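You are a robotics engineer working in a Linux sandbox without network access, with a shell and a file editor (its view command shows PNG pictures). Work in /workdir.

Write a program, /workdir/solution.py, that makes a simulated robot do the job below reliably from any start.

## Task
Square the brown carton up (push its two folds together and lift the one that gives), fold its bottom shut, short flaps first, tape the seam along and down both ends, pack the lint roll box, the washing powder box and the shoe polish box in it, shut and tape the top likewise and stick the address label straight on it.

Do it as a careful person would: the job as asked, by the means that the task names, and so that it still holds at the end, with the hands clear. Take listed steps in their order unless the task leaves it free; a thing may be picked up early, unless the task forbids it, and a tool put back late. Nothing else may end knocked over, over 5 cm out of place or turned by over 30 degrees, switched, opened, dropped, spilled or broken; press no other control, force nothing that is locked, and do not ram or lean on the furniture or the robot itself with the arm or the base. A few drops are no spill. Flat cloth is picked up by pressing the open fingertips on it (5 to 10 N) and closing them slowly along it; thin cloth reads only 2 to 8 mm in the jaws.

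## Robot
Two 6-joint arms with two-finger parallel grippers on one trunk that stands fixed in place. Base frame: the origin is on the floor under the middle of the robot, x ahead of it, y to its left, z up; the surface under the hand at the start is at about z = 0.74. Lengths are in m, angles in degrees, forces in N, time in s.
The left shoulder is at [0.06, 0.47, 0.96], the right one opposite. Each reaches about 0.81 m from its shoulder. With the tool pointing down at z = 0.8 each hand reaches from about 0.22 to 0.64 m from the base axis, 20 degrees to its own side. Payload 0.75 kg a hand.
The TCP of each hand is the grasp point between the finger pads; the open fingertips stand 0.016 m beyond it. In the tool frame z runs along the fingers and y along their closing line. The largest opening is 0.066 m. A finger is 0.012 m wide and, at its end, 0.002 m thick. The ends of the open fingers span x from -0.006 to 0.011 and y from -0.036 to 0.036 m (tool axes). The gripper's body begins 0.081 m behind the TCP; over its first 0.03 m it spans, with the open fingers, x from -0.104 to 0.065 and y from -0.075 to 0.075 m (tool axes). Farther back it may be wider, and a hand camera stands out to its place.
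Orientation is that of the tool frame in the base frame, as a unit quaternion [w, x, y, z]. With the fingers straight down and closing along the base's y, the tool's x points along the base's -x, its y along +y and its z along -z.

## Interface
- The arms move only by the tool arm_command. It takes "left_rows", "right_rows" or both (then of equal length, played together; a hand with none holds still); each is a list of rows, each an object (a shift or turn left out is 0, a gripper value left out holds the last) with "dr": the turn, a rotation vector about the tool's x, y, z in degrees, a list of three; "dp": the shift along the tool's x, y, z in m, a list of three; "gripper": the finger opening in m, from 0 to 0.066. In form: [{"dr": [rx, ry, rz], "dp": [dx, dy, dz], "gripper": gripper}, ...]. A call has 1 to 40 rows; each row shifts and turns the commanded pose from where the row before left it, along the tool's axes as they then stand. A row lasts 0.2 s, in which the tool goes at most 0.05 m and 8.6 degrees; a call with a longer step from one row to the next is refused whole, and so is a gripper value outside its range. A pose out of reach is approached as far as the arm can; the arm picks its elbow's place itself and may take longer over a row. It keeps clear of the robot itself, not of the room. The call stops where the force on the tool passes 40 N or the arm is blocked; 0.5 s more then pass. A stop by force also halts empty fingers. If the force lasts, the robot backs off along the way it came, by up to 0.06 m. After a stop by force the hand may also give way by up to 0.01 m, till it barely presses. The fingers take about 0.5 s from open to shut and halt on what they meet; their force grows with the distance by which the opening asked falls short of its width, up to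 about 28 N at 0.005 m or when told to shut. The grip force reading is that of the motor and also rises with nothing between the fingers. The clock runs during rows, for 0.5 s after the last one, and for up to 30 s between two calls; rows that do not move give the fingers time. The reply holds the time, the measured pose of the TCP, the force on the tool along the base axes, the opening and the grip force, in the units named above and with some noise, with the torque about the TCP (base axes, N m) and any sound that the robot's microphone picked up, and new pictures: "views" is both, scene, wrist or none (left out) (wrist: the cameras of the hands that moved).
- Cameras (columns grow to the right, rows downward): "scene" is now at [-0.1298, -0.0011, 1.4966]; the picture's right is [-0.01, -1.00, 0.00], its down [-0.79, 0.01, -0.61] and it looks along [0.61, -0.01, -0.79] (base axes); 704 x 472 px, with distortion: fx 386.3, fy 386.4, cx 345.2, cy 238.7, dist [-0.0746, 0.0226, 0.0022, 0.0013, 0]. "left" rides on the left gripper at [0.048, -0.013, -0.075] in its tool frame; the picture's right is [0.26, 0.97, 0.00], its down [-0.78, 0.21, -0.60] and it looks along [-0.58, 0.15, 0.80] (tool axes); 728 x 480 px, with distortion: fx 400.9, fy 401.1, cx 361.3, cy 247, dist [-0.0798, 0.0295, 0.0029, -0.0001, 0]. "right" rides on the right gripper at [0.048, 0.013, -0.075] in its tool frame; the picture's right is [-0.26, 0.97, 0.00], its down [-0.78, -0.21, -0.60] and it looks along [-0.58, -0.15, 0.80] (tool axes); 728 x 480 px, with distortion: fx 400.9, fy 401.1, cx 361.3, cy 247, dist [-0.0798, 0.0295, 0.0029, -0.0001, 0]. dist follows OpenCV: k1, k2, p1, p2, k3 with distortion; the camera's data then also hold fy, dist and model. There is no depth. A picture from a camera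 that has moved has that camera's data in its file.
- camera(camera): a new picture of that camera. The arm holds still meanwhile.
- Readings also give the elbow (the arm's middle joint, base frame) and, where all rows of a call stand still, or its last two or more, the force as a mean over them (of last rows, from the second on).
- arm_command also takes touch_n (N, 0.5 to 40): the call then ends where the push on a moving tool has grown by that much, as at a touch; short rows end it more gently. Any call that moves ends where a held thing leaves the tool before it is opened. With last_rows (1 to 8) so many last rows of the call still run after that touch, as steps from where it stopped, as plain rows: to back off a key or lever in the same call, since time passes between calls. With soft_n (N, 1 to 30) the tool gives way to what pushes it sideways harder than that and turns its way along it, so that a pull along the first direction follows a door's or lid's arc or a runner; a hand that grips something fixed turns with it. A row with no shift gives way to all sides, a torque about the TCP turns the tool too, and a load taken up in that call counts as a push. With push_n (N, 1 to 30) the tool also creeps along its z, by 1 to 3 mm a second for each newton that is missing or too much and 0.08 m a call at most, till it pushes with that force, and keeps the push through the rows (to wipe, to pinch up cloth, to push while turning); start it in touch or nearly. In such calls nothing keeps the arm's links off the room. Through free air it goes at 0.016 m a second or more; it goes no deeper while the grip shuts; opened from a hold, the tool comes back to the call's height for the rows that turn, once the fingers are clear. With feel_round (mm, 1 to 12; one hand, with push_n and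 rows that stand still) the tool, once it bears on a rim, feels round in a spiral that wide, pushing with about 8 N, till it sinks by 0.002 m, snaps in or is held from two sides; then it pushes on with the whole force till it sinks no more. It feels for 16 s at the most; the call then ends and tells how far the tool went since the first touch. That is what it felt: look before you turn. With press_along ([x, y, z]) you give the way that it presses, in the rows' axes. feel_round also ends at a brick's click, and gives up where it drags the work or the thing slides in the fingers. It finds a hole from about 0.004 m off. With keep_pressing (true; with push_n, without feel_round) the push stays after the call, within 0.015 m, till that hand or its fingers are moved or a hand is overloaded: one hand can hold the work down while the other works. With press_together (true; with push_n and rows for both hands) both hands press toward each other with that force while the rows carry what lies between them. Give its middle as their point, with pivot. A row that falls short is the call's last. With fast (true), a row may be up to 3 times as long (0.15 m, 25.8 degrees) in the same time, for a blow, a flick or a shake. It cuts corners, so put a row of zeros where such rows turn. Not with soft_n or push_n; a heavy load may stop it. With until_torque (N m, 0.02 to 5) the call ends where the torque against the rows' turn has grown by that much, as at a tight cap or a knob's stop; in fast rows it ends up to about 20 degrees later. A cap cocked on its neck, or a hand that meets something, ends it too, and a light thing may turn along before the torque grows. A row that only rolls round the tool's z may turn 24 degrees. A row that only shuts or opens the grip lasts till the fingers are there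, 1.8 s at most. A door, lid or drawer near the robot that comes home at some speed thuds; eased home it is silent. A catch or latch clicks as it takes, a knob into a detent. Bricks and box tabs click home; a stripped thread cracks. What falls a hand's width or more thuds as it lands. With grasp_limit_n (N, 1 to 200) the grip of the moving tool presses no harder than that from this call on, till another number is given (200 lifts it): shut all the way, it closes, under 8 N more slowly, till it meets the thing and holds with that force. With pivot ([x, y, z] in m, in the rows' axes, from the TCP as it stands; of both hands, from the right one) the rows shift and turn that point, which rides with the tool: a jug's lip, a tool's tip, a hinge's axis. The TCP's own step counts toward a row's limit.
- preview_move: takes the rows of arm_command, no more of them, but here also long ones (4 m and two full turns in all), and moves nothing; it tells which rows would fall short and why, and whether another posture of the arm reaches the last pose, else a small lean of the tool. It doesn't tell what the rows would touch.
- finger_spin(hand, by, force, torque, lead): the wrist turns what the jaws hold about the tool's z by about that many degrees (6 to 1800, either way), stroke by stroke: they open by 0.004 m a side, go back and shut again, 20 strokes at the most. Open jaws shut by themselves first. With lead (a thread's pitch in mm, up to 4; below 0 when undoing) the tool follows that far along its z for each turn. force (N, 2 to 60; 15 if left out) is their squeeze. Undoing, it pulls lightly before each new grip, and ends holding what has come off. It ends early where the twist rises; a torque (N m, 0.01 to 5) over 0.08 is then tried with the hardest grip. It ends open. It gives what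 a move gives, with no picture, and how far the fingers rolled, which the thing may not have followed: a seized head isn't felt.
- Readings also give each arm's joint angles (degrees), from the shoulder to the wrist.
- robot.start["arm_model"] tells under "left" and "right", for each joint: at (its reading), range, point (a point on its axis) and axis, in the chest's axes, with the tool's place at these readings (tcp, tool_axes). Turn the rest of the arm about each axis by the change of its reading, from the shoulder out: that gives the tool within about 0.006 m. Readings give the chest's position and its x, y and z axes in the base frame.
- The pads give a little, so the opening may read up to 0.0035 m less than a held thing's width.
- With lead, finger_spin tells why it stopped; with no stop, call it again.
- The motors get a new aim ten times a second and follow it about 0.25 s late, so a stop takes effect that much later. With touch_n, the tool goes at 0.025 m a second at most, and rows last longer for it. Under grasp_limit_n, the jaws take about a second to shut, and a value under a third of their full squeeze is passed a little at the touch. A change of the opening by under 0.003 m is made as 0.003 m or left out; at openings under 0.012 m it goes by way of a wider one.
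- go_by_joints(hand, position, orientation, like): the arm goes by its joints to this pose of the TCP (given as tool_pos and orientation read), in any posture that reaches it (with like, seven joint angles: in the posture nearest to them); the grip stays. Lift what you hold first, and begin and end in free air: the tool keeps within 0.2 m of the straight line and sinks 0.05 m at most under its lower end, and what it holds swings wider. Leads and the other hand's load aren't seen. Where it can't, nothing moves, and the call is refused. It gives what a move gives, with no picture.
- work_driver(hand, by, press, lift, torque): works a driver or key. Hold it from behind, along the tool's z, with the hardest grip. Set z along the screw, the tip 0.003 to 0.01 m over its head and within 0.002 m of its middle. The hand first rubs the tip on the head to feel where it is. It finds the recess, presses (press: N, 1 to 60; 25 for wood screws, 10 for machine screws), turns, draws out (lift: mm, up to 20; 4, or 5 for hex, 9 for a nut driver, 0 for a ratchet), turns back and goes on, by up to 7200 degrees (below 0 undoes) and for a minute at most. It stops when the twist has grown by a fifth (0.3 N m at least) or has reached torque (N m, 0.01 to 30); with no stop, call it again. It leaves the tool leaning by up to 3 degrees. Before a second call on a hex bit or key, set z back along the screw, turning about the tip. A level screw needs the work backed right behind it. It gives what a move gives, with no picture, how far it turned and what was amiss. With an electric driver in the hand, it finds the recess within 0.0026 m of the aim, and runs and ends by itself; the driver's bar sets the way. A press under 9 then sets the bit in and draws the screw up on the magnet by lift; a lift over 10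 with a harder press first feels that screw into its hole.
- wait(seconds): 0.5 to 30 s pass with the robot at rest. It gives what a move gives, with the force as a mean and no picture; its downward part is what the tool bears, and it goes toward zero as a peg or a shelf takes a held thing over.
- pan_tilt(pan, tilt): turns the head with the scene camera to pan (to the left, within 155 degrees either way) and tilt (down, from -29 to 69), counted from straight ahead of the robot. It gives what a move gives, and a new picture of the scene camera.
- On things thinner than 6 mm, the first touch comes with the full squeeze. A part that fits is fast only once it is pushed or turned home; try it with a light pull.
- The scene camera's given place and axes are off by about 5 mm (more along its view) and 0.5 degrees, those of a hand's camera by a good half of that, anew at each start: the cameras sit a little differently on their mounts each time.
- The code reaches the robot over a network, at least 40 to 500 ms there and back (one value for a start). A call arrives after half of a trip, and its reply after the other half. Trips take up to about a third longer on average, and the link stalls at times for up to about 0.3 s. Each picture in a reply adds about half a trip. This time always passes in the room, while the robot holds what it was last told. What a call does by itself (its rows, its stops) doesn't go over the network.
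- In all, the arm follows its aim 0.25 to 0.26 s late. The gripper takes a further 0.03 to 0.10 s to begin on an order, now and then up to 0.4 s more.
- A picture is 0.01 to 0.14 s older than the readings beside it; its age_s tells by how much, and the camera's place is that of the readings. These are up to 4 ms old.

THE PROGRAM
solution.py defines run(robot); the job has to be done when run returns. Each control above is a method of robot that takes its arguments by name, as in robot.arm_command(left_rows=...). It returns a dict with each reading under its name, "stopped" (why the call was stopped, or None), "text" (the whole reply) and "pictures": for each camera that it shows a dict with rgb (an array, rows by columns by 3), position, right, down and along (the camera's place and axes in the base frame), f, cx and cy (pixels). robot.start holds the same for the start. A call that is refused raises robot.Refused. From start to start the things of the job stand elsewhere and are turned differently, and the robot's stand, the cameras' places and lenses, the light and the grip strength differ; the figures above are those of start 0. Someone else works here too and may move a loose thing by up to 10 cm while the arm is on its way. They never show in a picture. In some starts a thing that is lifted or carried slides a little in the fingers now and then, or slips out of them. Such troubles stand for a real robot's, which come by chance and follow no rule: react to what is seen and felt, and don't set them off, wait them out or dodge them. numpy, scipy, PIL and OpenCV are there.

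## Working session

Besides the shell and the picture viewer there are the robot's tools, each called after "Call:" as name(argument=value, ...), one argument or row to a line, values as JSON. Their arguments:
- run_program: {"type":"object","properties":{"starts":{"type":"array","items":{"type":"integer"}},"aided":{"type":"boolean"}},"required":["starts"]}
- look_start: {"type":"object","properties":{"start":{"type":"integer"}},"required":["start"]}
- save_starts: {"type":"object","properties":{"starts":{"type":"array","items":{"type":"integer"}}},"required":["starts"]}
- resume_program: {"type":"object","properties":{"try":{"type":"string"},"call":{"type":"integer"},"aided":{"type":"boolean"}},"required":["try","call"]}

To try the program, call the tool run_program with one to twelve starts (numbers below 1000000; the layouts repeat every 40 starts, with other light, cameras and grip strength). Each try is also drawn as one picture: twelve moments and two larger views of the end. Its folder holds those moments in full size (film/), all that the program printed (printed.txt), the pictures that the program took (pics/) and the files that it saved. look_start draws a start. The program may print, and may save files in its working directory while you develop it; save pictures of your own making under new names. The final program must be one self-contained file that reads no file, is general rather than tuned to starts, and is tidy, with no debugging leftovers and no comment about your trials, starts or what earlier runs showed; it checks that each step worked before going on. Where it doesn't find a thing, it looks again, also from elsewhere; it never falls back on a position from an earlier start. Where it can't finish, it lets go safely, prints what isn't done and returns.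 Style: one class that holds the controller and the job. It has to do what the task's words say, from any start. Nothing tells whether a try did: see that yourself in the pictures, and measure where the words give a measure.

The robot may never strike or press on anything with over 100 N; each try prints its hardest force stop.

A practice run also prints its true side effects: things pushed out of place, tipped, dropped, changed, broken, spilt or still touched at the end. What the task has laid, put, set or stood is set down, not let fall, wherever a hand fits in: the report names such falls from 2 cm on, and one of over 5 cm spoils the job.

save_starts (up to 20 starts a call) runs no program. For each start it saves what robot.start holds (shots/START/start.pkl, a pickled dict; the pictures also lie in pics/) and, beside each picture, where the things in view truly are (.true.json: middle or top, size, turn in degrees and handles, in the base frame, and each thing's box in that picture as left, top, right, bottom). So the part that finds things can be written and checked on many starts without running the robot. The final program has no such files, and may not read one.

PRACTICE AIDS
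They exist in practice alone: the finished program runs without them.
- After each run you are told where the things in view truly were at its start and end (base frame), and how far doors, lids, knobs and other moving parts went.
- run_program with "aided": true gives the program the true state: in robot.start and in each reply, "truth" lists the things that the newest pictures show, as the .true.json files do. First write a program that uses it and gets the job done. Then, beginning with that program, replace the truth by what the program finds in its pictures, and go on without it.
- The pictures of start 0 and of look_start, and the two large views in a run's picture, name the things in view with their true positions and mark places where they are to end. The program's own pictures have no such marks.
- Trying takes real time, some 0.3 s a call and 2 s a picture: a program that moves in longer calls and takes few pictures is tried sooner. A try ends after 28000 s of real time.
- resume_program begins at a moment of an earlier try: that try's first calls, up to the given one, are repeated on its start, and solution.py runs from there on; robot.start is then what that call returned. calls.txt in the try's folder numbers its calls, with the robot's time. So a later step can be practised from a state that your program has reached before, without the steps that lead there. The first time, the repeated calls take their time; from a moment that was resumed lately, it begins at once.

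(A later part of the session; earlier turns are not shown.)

```bash
cd /workdir && mkdir -p tmp && python3 -c "
import json
for s in range(40):
    t=json.load(open(f'shots/{s}/pics/000_scene.true.json'))['things']
    d={x['name']:x for x in t}
    print('---',s)
    for x in t:
        if 'flap' in x['name'] or 'wall' in x['name']: continue
        print('   ',x['name'],x.get('centre',x.get('top')),x.get('size'),x.get('yaw'),x.get('handles',''))
"; python3 -c "
import cv2,numpy as np
ims=[cv2.imread(f'/workdir/shots/{s}/pics/000_scene.png') for s in range(12)]
ims=[cv2.resize(i,(704,472)) for i in ims]
cv2.imwrite('/workdir/tmp/m.png',np.vstack([np.hstack(ims[i*3:i*3+3]) for i in range(4)]))
"
```

```text
--- 0
    brown carton [0.405, 0.005, 0.742] [0.22, 0.101, 0.004] -90.0 
    lint roll box [0.595, 0.079, 0.763] [0.047, 0.105, 0.047] 138.0 
    brown carton inside [0.36, 0.005, 0.818] [0.208, 0.138] -90.0 
    washing powder box [0.629, -0.098, 0.76] [0.052, 0.085, 0.04] 10.0 
    shoe polish box [0.6, -0.205, 0.758] [0.045, 0.08, 0.036] -177.0 
    address label [0.55, 0.22, 0.815] [0.076, 0.114, 0.0] -90.0 
    label feeder [0.576, 0.22, 0.777] [0.12, 0.118, 0.075] -90.0 
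    red tape gun [0.444, -0.403, 0.769] [0.307, 0.125, 0.058] 5.0 [[0.352, -0.428, 0.769]]
--- 1
    brown carton [0.373, -0.047, 0.742] [0.22, 0.101, 0.004] -82.0 
    lint roll box [0.618, -0.058, 0.763] [0.047, 0.105, 0.047] 70.0 
    brown carton inside [0.329, -0.053, 0.818] [0.208, 0.138] -82.0 
    washing powder box [0.633, -0.165, 0.76] [0.052, 0.085, 0.04] -129.0 
    shoe polish box [0.637, -0.282, 0.758] [0.045, 0.08, 0.036] -104.0 
    address label [0.43, 0.187, 0.815] [0.076, 0.114, 0.0] -129.0 
    label feeder [0.45, 0.171, 0.777] [0.12, 0.118, 0.075] -129.0 
    red tape gun [0.434, -0.442, 0.769] [0.307, 0.125, 0.058] -5.0 [[0.34, -0.451, 0.769]]
--- 2
    brown carton [0.333, -0.04, 0.742] [0.22, 0.101, 0.004] -79.0 
    lint roll box [0.531, 0.092, 0.763] [0.047, 0.105, 0.047] -105.0 
    brown carton inside [0.289, -0.048, 0.818] [0.208, 0.138] -79.0 
    washing powder box [0.551, -0.062, 0.76] [0.052, 0.085, 0.04] -91.0 
    shoe polish box [0.542, -0.24, 0.758] [0.045, 0.08, 0.036] -143.0 
    address label [0.355, 0.229, 0.815] [0.076, 0.114, 0.0] -69.0 
    label feeder [0.379, 0.238, 0.777] [0.12, 0.118, 0.075] -69.0 
    red tape gun [0.438, -0.385, 0.769] [0.307, 0.125, 0.058] -5.0 [[0.344, -0.395, 0.769]]
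--- 3
    lint roll box [0.509, 0.027, 0.763] [0.047, 0.105, 0.047] 143.0 
    brown carton inside [0.264, -0.055, 0.818] [0.208, 0.138] -75.0 
    washing powder box [0.566, -0.114, 0.76] [0.052, 0.085, 0.04] -126.0 
    shoe polish box [0.567, -0.242, 0.758] [0.045, 0.08, 0.036] 14.0 
    address label [0.412, 0.196, 0.815] [0.076, 0.114, 0.0] -81.0 
    label feeder [0.438, 0.2, 0.777] [0.12, 0.118, 0.075] -81.0 
    red tape gun [0.4, -0.445, 0.769] [0.307, 0.125, 0.058] 20.0 [[0.317, -0.493, 0.769]]
    twin castor [0.505, 0.432, 0.784] [0.046, 0.033, 0.076] -90.0 
--- 4
    brown carton [0.31, -0.089, 0.742] [0.22, 0.101, 0.004] -95.0 
    lint roll box [0.339, 0.14, 0.763] [0.047, 0.105, 0.047] -41.0 
    brown carton inside [0.266, -0.085, 0.818] [0.208, 0.138] -95.0 
    washing powder box [0.515, -0.089, 0.76] [0.052, 0.085, 0.04] 51.0 
    shoe polish box [0.523, -0.299, 0.758] [0.045, 0.08, 0.036] -10.0 
    address label [0.465, 0.137, 0.815] [0.076, 0.114, 0.0] -71.0 
    label feeder [0.49, 0.146, 0.777] [0.12, 0.118, 0.075] -71.0 
    red tape gun [0.373, -0.442, 0.769] [0.307, 0.125, 0.058] -1.0 [[0.279, -0.458, 0.769]]
--- 5
    brown carton [0.329, -0.128, 0.742] [0.22, 0.101, 0.004] -88.0 
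    lint roll box [0.387, 0.1, 0.763] [0.047, 0.105, 0.047] -33.0 
    brown carton inside [0.285, -0.13, 0.818] [0.208, 0.138] -88.0 
    washing powder box [0.516, -0.082, 0.76] [0.052, 0.085, 0.04] -53.0 
    shoe polish box [0.556, -0.263, 0.758] [0.045, 0.08, 0.036] 29.0 
    address label [0.54, 0.126, 0.815] [0.076, 0.114, 0.0] -67.0 
    label feeder [0.564, 0.136, 0.777] [0.12, 0.118, 0.075] -67.0 
    twin castor [0.455, 0.382, 0.784] [0.046, 0.033, 0.076] -90.0 
--- 6
    brown carton [0.408, 0.016, 0.742] [0.22, 0.101, 0.004] -107.0 
    lint roll box [0.599, 0.055, 0.763] [0.047, 0.105, 0.047] 149.0 
    brown carton inside [0.366, 0.029, 0.818] [0.208, 0.138] -107.0 
    washing powder box [0.609, -0.087, 0.76] [0.052, 0.085, 0.04] -48.0 
    shoe polish box [0.691, -0.231, 0.758] [0.045, 0.08, 0.036] 75.0 
    address label [0.407, 0.247, 0.815] [0.076, 0.114, 0.0] -84.0 
    label feeder [0.433, 0.25, 0.777] [0.12, 0.118, 0.075] -84.0 
    red tape gun [0.373, -0.419, 0.769] [0.307, 0.125, 0.058] 9.0 [[0.283, -0.45, 0.769]]
--- 7
    lint roll box [0.578, -0.03, 0.763] [0.047, 0.105, 0.047] -51.0 
    brown carton inside [0.31, -0.045, 0.818] [0.208, 0.138] -90.0 
    washing powder box [0.578, -0.162, 0.76] [0.052, 0.085, 0.04] -83.0 
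    shoe polish box [0.558, -0.306, 0.758] [0.045, 0.08, 0.036] 154.0 
    address label [0.5, 0.17, 0.815] [0.076, 0.114, 0.0] -90.0 
    twin castor [0.505, 0.508, 0.784] [0.046, 0.033, 0.076] -90.0 
    twin castor [0.585, 0.508, 0.784] [0.046, 0.033, 0.076] -90.0 
    twin castor [0.505, 0.432, 0.784] [0.046, 0.033, 0.076] -90.0 
    red tape gun [0.394, -0.453, 0.769] [0.307, 0.125, 0.058] 5.0 [[0.302, -0.478, 0.769]]
--- 8
    brown carton [0.401, -0.033, 0.742] [0.22, 0.101, 0.004] -78.0 
    lint roll box [0.622, 0.041, 0.763] [0.047, 0.105, 0.047] -81.0 
    brown carton inside [0.357, -0.042, 0.818] [0.208, 0.138] -78.0 
    washing powder box [0.623, -0.125, 0.76] [0.052, 0.085, 0.04] 132.0 
    shoe polish box [0.661, -0.253, 0.758] [0.045, 0.08, 0.036] 29.0 
    address label [0.47, 0.205, 0.815] [0.076, 0.114, 0.0] -69.0 
    label feeder [0.494, 0.215, 0.777] [0.12, 0.118, 0.075] -69.0 
    red tape gun [0.421, -0.394, 0.769] [0.307, 0.125, 0.058] 2.0 [[0.328, -0.414, 0.769]]
--- 9
    brown carton [0.32, 0.053, 0.742] [0.22, 0.101, 0.004] -113.0 
    lint roll box [0.545, 0.12, 0.763] [0.047, 0.105, 0.047] 88.0 
    brown carton inside [0.279, 0.071, 0.818] [0.208, 0.138] -113.0 
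    washing powder box [0.552, 0.036, 0.76] [0.052, 0.085, 0.04] 70.0 
    shoe polish box [0.512, -0.14, 0.758] [0.045, 0.08, 0.036] -145.0 
    address label [0.483, 0.277, 0.815] [0.076, 0.114, 0.0] -64.0 
    label feeder [0.507, 0.289, 0.777] [0.12, 0.118, 0.075] -64.0 
    twin castor [0.455, 0.532, 0.784] [0.046, 0.033, 0.076] -90.0 
--- 10
    brown carton [0.326, -0.072, 0.742] [0.22, 0.101, 0.004] -104.0 
    lint roll box [0.51, 0.05, 0.763] [0.047, 0.105, 0.047] -106.0 
    brown carton inside [0.283, -0.062, 0.818] [0.208, 0.138] -104.0 
    washing powder box [0.553, -0.218, 0.76] [0.052, 0.085, 0.04] 90.0 
    shoe polish box [0.576, -0.126, 0.758] [0.045, 0.08, 0.036] 1.0 
    address label [0.465, 0.208, 0.815] [0.076, 0.114, 0.0] -94.0 
    label feeder [0.491, 0.206, 0.777] [0.12, 0.118, 0.075] -94.0 
    red tape gun [0.42, -0.368, 0.769] [0.307, 0.125, 0.058] 5.0 [[0.329, -0.394, 0.769]]
--- 11
    brown carton [0.385, 0.077, 0.742] [0.22, 0.101, 0.004] -99.0 
    lint roll box [0.61, 0.091, 0.763] [0.047, 0.105, 0.047] 134.0 
    brown carton inside [0.341, 0.084, 0.818] [0.208, 0.138] -99.0 
    washing powder box [0.5, 0.282, 0.76] [0.052, 0.085, 0.04] -92.0 
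    shoe polish box [0.57, -0.087, 0.758] [0.045, 0.08, 0.036] -52.0 
    address label [0.6, 0.289, 0.815] [0.076, 0.114, 0.0] -94.0 
    label feeder [0.626, 0.287, 0.777] [0.12, 0.118, 0.075] -94.0 
    twin castor [0.555, 0.532, 0.784] [0.046, 0.033, 0.076] -90.0 
--- 12
    lint roll box [0.571, 0.127, 0.763] [0.047, 0.105, 0.047] -180.0 
    brown carton inside [0.319, 0.12, 0.818] [0.208, 0.138] -86.0 
    washing powder box [0.596, -0.016, 0.76] [0.052, 0.085, 0.04] -50.0 
    shoe polish box [0.501, -0.204, 0.758] [0.045, 0.08, 0.036] -110.0 
    address label [0.523, 0.283, 0.815] [0.076, 0.114, 0.0] -98.0 
    label feeder [0.548, 0.28, 0.777] [0.12, 0.118, 0.075] -98.0 
    twin castor [0.505, 0.532, 0.784] [0.046, 0.033, 0.076] -90.0 
    twin castor [0.585, 0.532, 0.784] [0.046, 0.033, 0.076] -90.0 
--- 13
    brown carton [0.359, -0.023, 0.742] [0.22, 0.101, 0.004] -100.0 
    lint roll box [0.593, 0.09, 0.763] [0.047, 0.105, 0.047] -173.0 
    brown carton inside [0.315, -0.015, 0.818] [0.208, 0.138] -100.0 
    washing powder box [0.559, -0.048, 0.76] [0.052, 0.085, 0.04] -112.0 
    shoe polish box [0.521, -0.241, 0.758] [0.045, 0.08, 0.036] 17.0 
    address label [0.481, 0.233, 0.815] [0.076, 0.114, 0.0] -77.0 
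    red tape gun [0.363, -0.408, 0.769] [0.307, 0.125, 0.058] 6.0 [[0.272, -0.436, 0.769]]
    label feeder [0.506, 0.239, 0.777] [0.12, 0.118, 0.075] -77.0 
--- 14
    brown carton [0.355, -0.045, 0.742] [0.22, 0.101, 0.004] -90.0 
    lint roll box [0.613, 0.039, 0.763] [0.047, 0.105, 0.047] -170.0 
    brown carton inside [0.31, -0.045, 0.818] [0.208, 0.138] -90.0 
    washing powder box [0.528, -0.092, 0.76] [0.052, 0.085, 0.04] 0.0 
    shoe polish box [0.525, -0.308, 0.758] [0.045, 0.08, 0.036] -160.0 
    address label [0.5, 0.17, 0.815] [0.076, 0.114, 0.0] -90.0 
    label feeder [0.526, 0.17, 0.777] [0.12, 0.118, 0.075] -90.0 
    twin castor [0.505, 0.433, 0.784] [0.046, 0.033, 0.076] -90.0 
--- 15
    brown carton [0.355, -0.095, 0.742] [0.22, 0.101, 0.004] -90.0 
    lint roll box [0.576, -0.011, 0.763] [0.047, 0.105, 0.047] -45.0 
    brown carton inside [0.31, -0.095, 0.818] [0.208, 0.138] -90.0 
    washing powder box [0.545, -0.139, 0.76] [0.052, 0.085, 0.04] -5.0 
    shoe polish box [0.574, -0.276, 0.758] [0.045, 0.08, 0.036] -167.0 
    address label [0.5, 0.12, 0.815] [0.076, 0.114, 0.0] -90.0 
    label feeder [0.526, 0.12, 0.777] [0.12, 0.118, 0.075] -90.0 
    red tape gun [0.394, -0.503, 0.769] [0.307, 0.125, 0.058] 5.0 [[0.302, -0.528, 0.769]]
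--- 16
    brown carton [0.422, -0.163, 0.742] [0.22, 0.101, 0.004] -119.0 
    lint roll box [0.396, 0.068, 0.763] [0.047, 0.105, 0.047] 12.0 
    brown carton inside [0.383, -0.141, 0.818] [0.208, 0.138] -119.0 
    washing powder box [0.61, -0.082, 0.76] [0.052, 0.085, 0.04] -16.0 
    shoe polish box [0.65, -0.186, 0.758] [0.045, 0.08, 0.036] 116.0 
    address label [0.593, 0.14, 0.815] [0.076, 0.114, 0.0] -94.0 
    red tape gun [0.458, -0.445, 0.769] [0.307, 0.125, 0.058] 5.0 [[0.367, -0.471, 0.769]]
--- 17
    lint roll box [0.461, 0.088, 0.763] [0.047, 0.105, 0.047] -150.0 
    brown carton inside [0.232, -0.129, 0.818] [0.208, 0.138] -66.0 
    washing powder box [0.512, -0.175, 0.76] [0.052, 0.085, 0.04] 176.0 
    shoe polish box [0.571, -0.063, 0.758] [0.045, 0.08, 0.036] -2.0 
    address label [0.423, 0.256, 0.815] [0.076, 0.114, 0.0] -93.0 
    label feeder [0.449, 0.255, 0.777] [0.12, 0.118, 0.075] -93.0 
    red tape gun [0.397, -0.414, 0.769] [0.307, 0.125, 0.058] 10.0 [[0.308, -0.447, 0.769]]
--- 18
    brown carton [0.304, 0.003, 0.742] [0.22, 0.101, 0.004] -87.0 
    lint roll box [0.568, 0.041, 0.763] [0.047, 0.105, 0.047] 115.0 
    brown carton inside [0.259, 0.001, 0.818] [0.208, 0.138] -87.0 
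    washing powder box [0.579, -0.101, 0.76] [0.052, 0.085, 0.04] -80.0 
    shoe polish box [0.575, -0.28, 0.758] [0.045, 0.08, 0.036] -164.0 
    address label [0.441, 0.205, 0.815] [0.076, 0.114, 0.0] -56.0 
    red tape gun [0.433, -0.427, 0.769] [0.307, 0.125, 0.058] 4.0 [[0.34, -0.45, 0.769]]
    label feeder [0.463, 0.22, 0.777] [0.12, 0.118, 0.075] -56.0 
--- 19
    brown carton [0.341, -0.028, 0.742] [0.22, 0.101, 0.004] -93.0 
    lint roll box [0.546, 0.043, 0.763] [0.047, 0.105, 0.047] -137.0 
    brown carton inside [0.296, -0.026, 0.818] [0.208, 0.138] -93.0 
    washing powder box [0.602, -0.115, 0.76] [0.052, 0.085, 0.04] -83.0 
    shoe polish box [0.529, -0.245, 0.758] [0.045, 0.08, 0.036] -49.0 
    address label [0.423, 0.242, 0.815] [0.076, 0.114, 0.0] -83.0 
    label feeder [0.448, 0.245, 0.777] [0.12, 0.118, 0.075] -83.0 
    red tape gun [0.395, -0.397, 0.769] [0.307, 0.125, 0.058] 0.0 [[0.301, -0.414, 0.769]]
--- 20
    brown carton [0.344, -0.021, 0.742] [0.22, 0.101, 0.004] -85.0 
    lint roll box [0.622, 0.142, 0.763] [0.047, 0.105, 0.047] -4.0 
    brown carton inside [0.3, -0.026, 0.818] [0.208, 0.138] -85.0 
    washing powder box [0.581, -0.037, 0.76] [0.052, 0.085, 0.04] -114.0 
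    shoe polish box [0.578, -0.193, 0.758] [0.045, 0.08, 0.036] -85.0 
    address label [0.458, 0.213, 0.815] [0.076, 0.114, 0.0] -85.0 
    red tape gun [0.392, -0.352, 0.769] [0.307, 0.125, 0.058] -2.0 [[0.298, -0.367, 0.769]]
    label feeder [0.484, 0.215, 0.777] [0.12, 0.118, 0.075] -85.0 
--- 21
    brown carton [0.305, -0.045, 0.742] [0.22, 0.101, 0.004] -90.0 
    lint roll box [0.543, -0.02, 0.763] [0.047, 0.105, 0.047] 98.0 
    brown carton inside [0.26, -0.045, 0.818] [0.208, 0.138] -90.0 
    washing powder box [0.513, -0.128, 0.76] [0.052, 0.085, 0.04] 30.0 
    shoe polish box [0.465, -0.239, 0.758] [0.045, 0.08, 0.036] 178.0 
    address label [0.45, 0.17, 0.815] [0.076, 0.114, 0.0] -90.0 
    label feeder [0.476, 0.17, 0.777] [0.12, 0.118, 0.075] -90.0 
    red tape gun [0.344, -0.453, 0.769] [0.307, 0.125, 0.058] 5.0 [[0.252, -0.478, 0.769]]
--- 22
    brown carton [0.357, -0.048, 0.742] [0.22, 0.101, 0.004] -81.0 
    lint roll box [0.545, -0.019, 0.763] [0.047, 0.105, 0.047] -171.0 
    brown carton inside [0.313, -0.055, 0.818] [0.208, 0.138] -81.0 
    washing powder box [0.604, -0.139, 0.76] [0.052, 0.085, 0.04] -171.0 
    shoe polish box [0.589, -0.269, 0.758] [0.045, 0.08, 0.036] -98.0 
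    address label [0.454, 0.181, 0.815] [0.076, 0.114, 0.0] -116.0 
    label feeder [0.477, 0.17, 0.777] [0.12, 0.118, 0.075] -116.0 
    red tape gun [0.417, -0.403, 0.769] [0.307, 0.125, 0.058] -1.0 [[0.323, -0.418, 0.769]]
--- 23
    lint roll box [0.547, 0.179, 0.765] [0.047, 0.105, 0.047] 13.0 
    brown carton inside [0.33, 0.114, 0.818] [0.208, 0.138] -103.0 
    washing powder box [0.578, 0.074, 0.76] [0.052, 0.085, 0.04] 89.0 
    shoe polish box [0.544, -0.055, 0.758] [0.045, 0.08, 0.036] 130.0 
    address label [0.476, 0.323, 0.815] [0.076, 0.114, 0.0] -66.0 
    label feeder [0.5, 0.334, 0.777] [0.12, 0.118, 0.075] -66.0 
    twin castor [0.505, 0.583, 0.784] [0.046, 0.033, 0.076] -90.0 
    twin castor [0.585, 0.583, 0.784] [0.046, 0.033, 0.076] -90.0 
--- 24
    brown carton [0.355, 0.055, 0.742] [0.22, 0.101, 0.004] -90.0 
    lint roll box [0.595, 0.089, 0.763] [0.047, 0.105, 0.047] -40.0 
    brown carton inside [0.31, 0.055, 0.818] [0.208, 0.138] -90.0 
    washing powder box [0.565, -0.069, 0.76] [0.052, 0.085, 0.04] -126.0 
    shoe polish box [0.599, -0.184, 0.758] [0.045, 0.08, 0.036] -40.0 
    address label [0.5, 0.27, 0.815] [0.076, 0.114, 0.0] -90.0 
    label feeder [0.526, 0.27, 0.777] [0.12, 0.118, 0.075] -90.0 
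    red tape gun [0.394, -0.353, 0.769] [0.307, 0.125, 0.058] 5.0 [[0.302, -0.378, 0.769]]
--- 25
    brown carton [0.405, 0.005, 0.742] [0.22, 0.101, 0.004] -90.0 
    lint roll box [0.422, 0.196, 0.763] [0.047, 0.105, 0.047] 50.0 
    brown carton inside [0.36, 0.005, 0.818] [0.208, 0.138] -90.0 
    washing powder box [0.625, -0.196, 0.76] [0.052, 0.085, 0.04] 165.0 
    shoe polish box [0.599, 0.044, 0.758] [0.045, 0.08, 0.036] 151.0 
    address label [0.55, 0.22, 0.815] [0.076, 0.114, 0.0] -90.0 
    red tape gun [0.444, -0.403, 0.769] [0.307, 0.125, 0.058] 5.0 [[0.352, -0.428, 0.769]]
    label feeder [0.576, 0.22, 0.777] [0.12, 0.118, 0.075] -90.0 
--- 26
    brown carton [0.355, 0.055, 0.742] [0.22, 0.101, 0.004] -90.0 
    lint roll box [0.55, 0.105, 0.763] [0.047, 0.105, 0.047] -178.0 
    brown carton inside [0.31, 0.055, 0.818] [0.208, 0.138] -90.0 
    washing powder box [0.526, -0.03, 0.76] [0.052, 0.085, 0.04] 173.0 
    shoe polish box [0.565, -0.169, 0.758] [0.045, 0.08, 0.036] -81.0 
    address label [0.5, 0.27, 0.815] [0.076, 0.114, 0.0] -90.0 
    label feeder [0.526, 0.27, 0.777] [0.12, 0.118, 0.075] -90.0 
    red tape gun [0.394, -0.353, 0.769] [0.307, 0.125, 0.058] 5.0 [[0.302, -0.378, 0.769]]
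--- 27
    brown carton [0.357, -0.113, 0.742] [0.22, 0.101, 0.004] -68.0 
    lint roll box [0.619, -0.052, 0.763] [0.047, 0.105, 0.047] 12.0 
    brown carton inside [0.315, -0.13, 0.818] [0.208, 0.138] -68.0 
    washing powder box [0.635, -0.202, 0.76] [0.052, 0.085, 0.04] -115.0 
    shoe polish box [0.632, -0.381, 0.758] [0.045, 0.08, 0.036] 149.0 
    address label [0.5, 0.159, 0.815] [0.076, 0.114, 0.0] -65.0 
    red tape gun [0.41, -0.471, 0.769] [0.307, 0.125, 0.058] 7.0 [[0.319, -0.5, 0.769]]
    label feeder [0.523, 0.17, 0.777] [0.12, 0.118, 0.075] -65.0 
--- 28
    brown carton [0.32, -0.044, 0.742] [0.22, 0.101, 0.004] -104.0 
    lint roll box [0.55, 0.141, 0.763] [0.047, 0.105, 0.047] 13.0 
    brown carton inside [0.277, -0.033, 0.818] [0.208, 0.138] -104.0 
    washing powder box [0.56, -0.057, 0.76] [0.052, 0.085, 0.04] -170.0 
    shoe polish box [0.528, -0.167, 0.758] [0.045, 0.08, 0.036] 32.0 
    address label [0.462, 0.298, 0.815] [0.076, 0.114, 0.0] -89.0 
    label feeder [0.488, 0.299, 0.777] [0.12, 0.118, 0.075] -89.0 
    red tape gun [0.389, -0.363, 0.769] [0.307, 0.125, 0.058] 6.0 [[0.298, -0.39, 0.769]]
--- 29
    lint roll box [0.409, 0.161, 0.763] [0.047, 0.105, 0.047] 30.0 
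    brown carton inside [0.273, -0.062, 0.818] [0.208, 0.138] -78.0 
    washing powder box [0.605, 0.027, 0.76] [0.052, 0.085, 0.04] -161.0 
    shoe polish box [0.646, -0.191, 0.758] [0.045, 0.08, 0.036] 99.0 
    address label [0.512, 0.288, 0.815] [0.076, 0.114, 0.0] -81.0 
    red tape gun [0.368, -0.369, 0.769] [0.307, 0.125, 0.058] 7.0 [[0.278, -0.398, 0.769]]
    label feeder [0.538, 0.292, 0.777] [0.12, 0.118, 0.075] -81.0 
    twin castor [0.505, 0.532, 0.784] [0.046, 0.033, 0.076] -90.0 
--- 30
    brown carton [0.351, 0.044, 0.742] [0.22, 0.101, 0.004] -84.0 
    lint roll box [0.603, 0.163, 0.763] [0.047, 0.105, 0.047] -79.0 
    brown carton inside [0.306, 0.039, 0.818] [0.208, 0.138] -84.0 
    washing powder box [0.36, 0.244, 0.76] [0.052, 0.085, 0.04] 132.0 
    shoe polish box [0.566, -0.027, 0.758] [0.045, 0.08, 0.036] -92.0 
    address label [0.592, 0.278, 0.815] [0.076, 0.114, 0.0] -76.0 
    label feeder [0.617, 0.285, 0.777] [0.12, 0.118, 0.075] -76.0 
    red tape gun [0.436, -0.319, 0.769] [0.307, 0.125, 0.058] 32.0 [[0.366, -0.383, 0.769]]
--- 31
    brown carton [0.311, -0.043, 0.742] [0.22, 0.101, 0.004] -63.0 
    lint roll box [0.362, 0.263, 0.763] [0.047, 0.105, 0.047] -115.0 
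    brown carton inside [0.271, -0.063, 0.818] [0.208, 0.138] -63.0 
    washing powder box [0.587, 0.008, 0.76] [0.052, 0.085, 0.04] 146.0 
    shoe polish box [0.594, -0.18, 0.758] [0.045, 0.08, 0.036] 145.0 
    address label [0.526, 0.194, 0.815] [0.076, 0.114, 0.0] -63.0 
    label feeder [0.549, 0.206, 0.777] [0.12, 0.118, 0.075] -63.0 
    red tape gun [0.497, -0.319, 0.769] [0.307, 0.125, 0.058] 2.0 [[0.404, -0.34, 0.769]]
--- 32
    brown carton [0.453, -0.081, 0.742] [0.22, 0.101, 0.004] -91.0 
    lint roll box [0.633, -0.08, 0.765] [0.047, 0.105, 0.047] 51.0 
    brown carton inside [0.409, -0.08, 0.818] [0.208, 0.138] -91.0 
    washing powder box [0.632, -0.195, 0.76] [0.052, 0.085, 0.04] -71.0 
    shoe polish box [0.643, -0.304, 0.758] [0.045, 0.08, 0.036] 29.0 
    address label [0.433, 0.133, 0.815] [0.076, 0.114, 0.0] -104.0 
    label feeder [0.458, 0.127, 0.777] [0.12, 0.118, 0.075] -104.0 
    red tape gun [0.429, -0.477, 0.769] [0.307, 0.125, 0.058] 17.0 [[0.345, -0.52, 0.769]]
--- 33
    lint roll box [0.343, 0.286, 0.763] [0.047, 0.105, 0.047] -127.0 
    brown carton inside [0.276, 0.096, 0.818] [0.208, 0.138] -86.0 
    washing powder box [0.532, 0.054, 0.76] [0.052, 0.085, 0.04] 56.0 
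    shoe polish box [0.566, 0.193, 0.758] [0.045, 0.08, 0.036] -140.0 
    address label [0.504, 0.33, 0.815] [0.076, 0.114, 0.0] -65.0 
    label feeder [0.528, 0.341, 0.777] [0.12, 0.118, 0.075] -65.0 
    twin castor [0.455, 0.583, 0.784] [0.046, 0.033, 0.076] -90.0 
    twin castor [0.535, 0.583, 0.784] [0.046, 0.033, 0.076] -90.0 
--- 34
    brown carton [0.314, -0.068, 0.742] [0.22, 0.101, 0.004] -83.0 
    lint roll box [0.526, 0.053, 0.763] [0.047, 0.105, 0.047] 11.0 
    brown carton inside [0.269, -0.074, 0.818] [0.208, 0.138] -83.0 
    washing powder box [0.566, -0.092, 0.76] [0.052, 0.085, 0.04] 40.0 
    shoe polish box [0.583, -0.235, 0.758] [0.045, 0.08, 0.036] 48.0 
    address label [0.517, 0.241, 0.815] [0.076, 0.114, 0.0] -101.0 
    red tape gun [0.466, -0.409, 0.769] [0.307, 0.125, 0.058] -2.0 [[0.372, -0.422, 0.769]]
    label feeder [0.542, 0.236, 0.777] [0.12, 0.118, 0.075] -101.0 
--- 35
    brown carton [0.404, 0.035, 0.742] [0.22, 0.101, 0.004] -86.0 
    lint roll box [0.592, 0.161, 0.763] [0.047, 0.105, 0.047] -117.0 
    brown carton inside [0.359, 0.031, 0.818] [0.208, 0.138] -86.0 
    washing powder box [0.599, -0.039, 0.76] [0.052, 0.085, 0.04] -170.0 
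    shoe polish box [0.611, -0.177, 0.758] [0.045, 0.08, 0.036] 54.0 
    address label [0.585, 0.316, 0.815] [0.076, 0.114, 0.0] -119.0 
    label feeder [0.608, 0.303, 0.777] [0.12, 0.118, 0.075] -119.0 
    red tape gun [0.514, -0.323, 0.769] [0.307, 0.125, 0.058] 6.0 [[0.422, -0.349, 0.769]]
--- 36
    brown carton [0.405, 0.055, 0.742] [0.22, 0.101, 0.004] -90.0 
    lint roll box [0.446, 0.255, 0.763] [0.047, 0.105, 0.047] -129.0 
    brown carton inside [0.36, 0.055, 0.818] [0.208, 0.138] -90.0 
    washing powder box [0.642, -0.079, 0.76] [0.052, 0.085, 0.04] 123.0 
    shoe polish box [0.609, -0.174, 0.758] [0.045, 0.08, 0.036] -75.0 
    address label [0.55, 0.27, 0.815] [0.076, 0.114, 0.0] -90.0 
    label feeder [0.576, 0.27, 0.777] [0.12, 0.118, 0.075] -90.0 
    twin castor [0.555, 0.533, 0.784] [0.046, 0.033, 0.076] -90.0 
--- 37
    brown carton [0.318, 0.071, 0.742] [0.22, 0.101, 0.004] -76.0 
    lint roll box [0.406, 0.278, 0.763] [0.047, 0.105, 0.047] 1.0 
    brown carton inside [0.275, 0.06, 0.818] [0.208, 0.138] -76.0 
    washing powder box [0.591, 0.02, 0.76] [0.052, 0.085, 0.04] 13.0 
    shoe polish box [0.569, -0.127, 0.758] [0.045, 0.08, 0.036] 63.0 
    address label [0.567, 0.343, 0.815] [0.076, 0.114, 0.0] -109.0 
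    label feeder [0.592, 0.334, 0.777] [0.12, 0.118, 0.075] -109.0 
    red tape gun [0.45, -0.317, 0.769] [0.307, 0.125, 0.058] -1.0 [[0.356, -0.332, 0.769]]
--- 38
    brown carton [0.311, 0.009, 0.742] [0.22, 0.101, 0.004] -90.0 
    lint roll box [0.567, 0.164, 0.763] [0.047, 0.105, 0.047] -3.0 
    brown carton inside [0.266, 0.009, 0.818] [0.208, 0.138] -90.0 
    washing powder box [0.566, -0.037, 0.76] [0.052, 0.085, 0.04] -118.0 
    shoe polish box [0.557, -0.166, 0.758] [0.045, 0.08, 0.036] 153.0 
    address label [0.462, 0.321, 0.815] [0.076, 0.114, 0.0] -66.0 
    red tape gun [0.429, -0.339, 0.769] [0.307, 0.125, 0.058] 0.0 [[0.336, -0.357, 0.769]]
    label feeder [0.486, 0.331, 0.777] [0.12, 0.118, 0.075] -66.0 
--- 39
    lint roll box [0.515, -0.108, 0.763] [0.047, 0.105, 0.047] -94.0 
    brown carton inside [0.251, -0.04, 0.818] [0.208, 0.138] -91.0 
    washing powder box [0.58, -0.287, 0.76] [0.052, 0.085, 0.04] 177.0 
    shoe polish box [0.485, -0.291, 0.758] [0.045, 0.08, 0.036] -5.0 
    address label [0.442, 0.122, 0.815] [0.076, 0.114, 0.0] -60.0 
    red tape gun [0.474, -0.493, 0.769] [0.307, 0.125, 0.058] -11.0 [[0.379, -0.492, 0.769]]
    label feeder [0.465, 0.134, 0.777] [0.12, 0.118, 0.075] -60.0 
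    leaflet [0.749, -0.109, 0.873] [0.42, 0.193, 0.265] -92.0 
```

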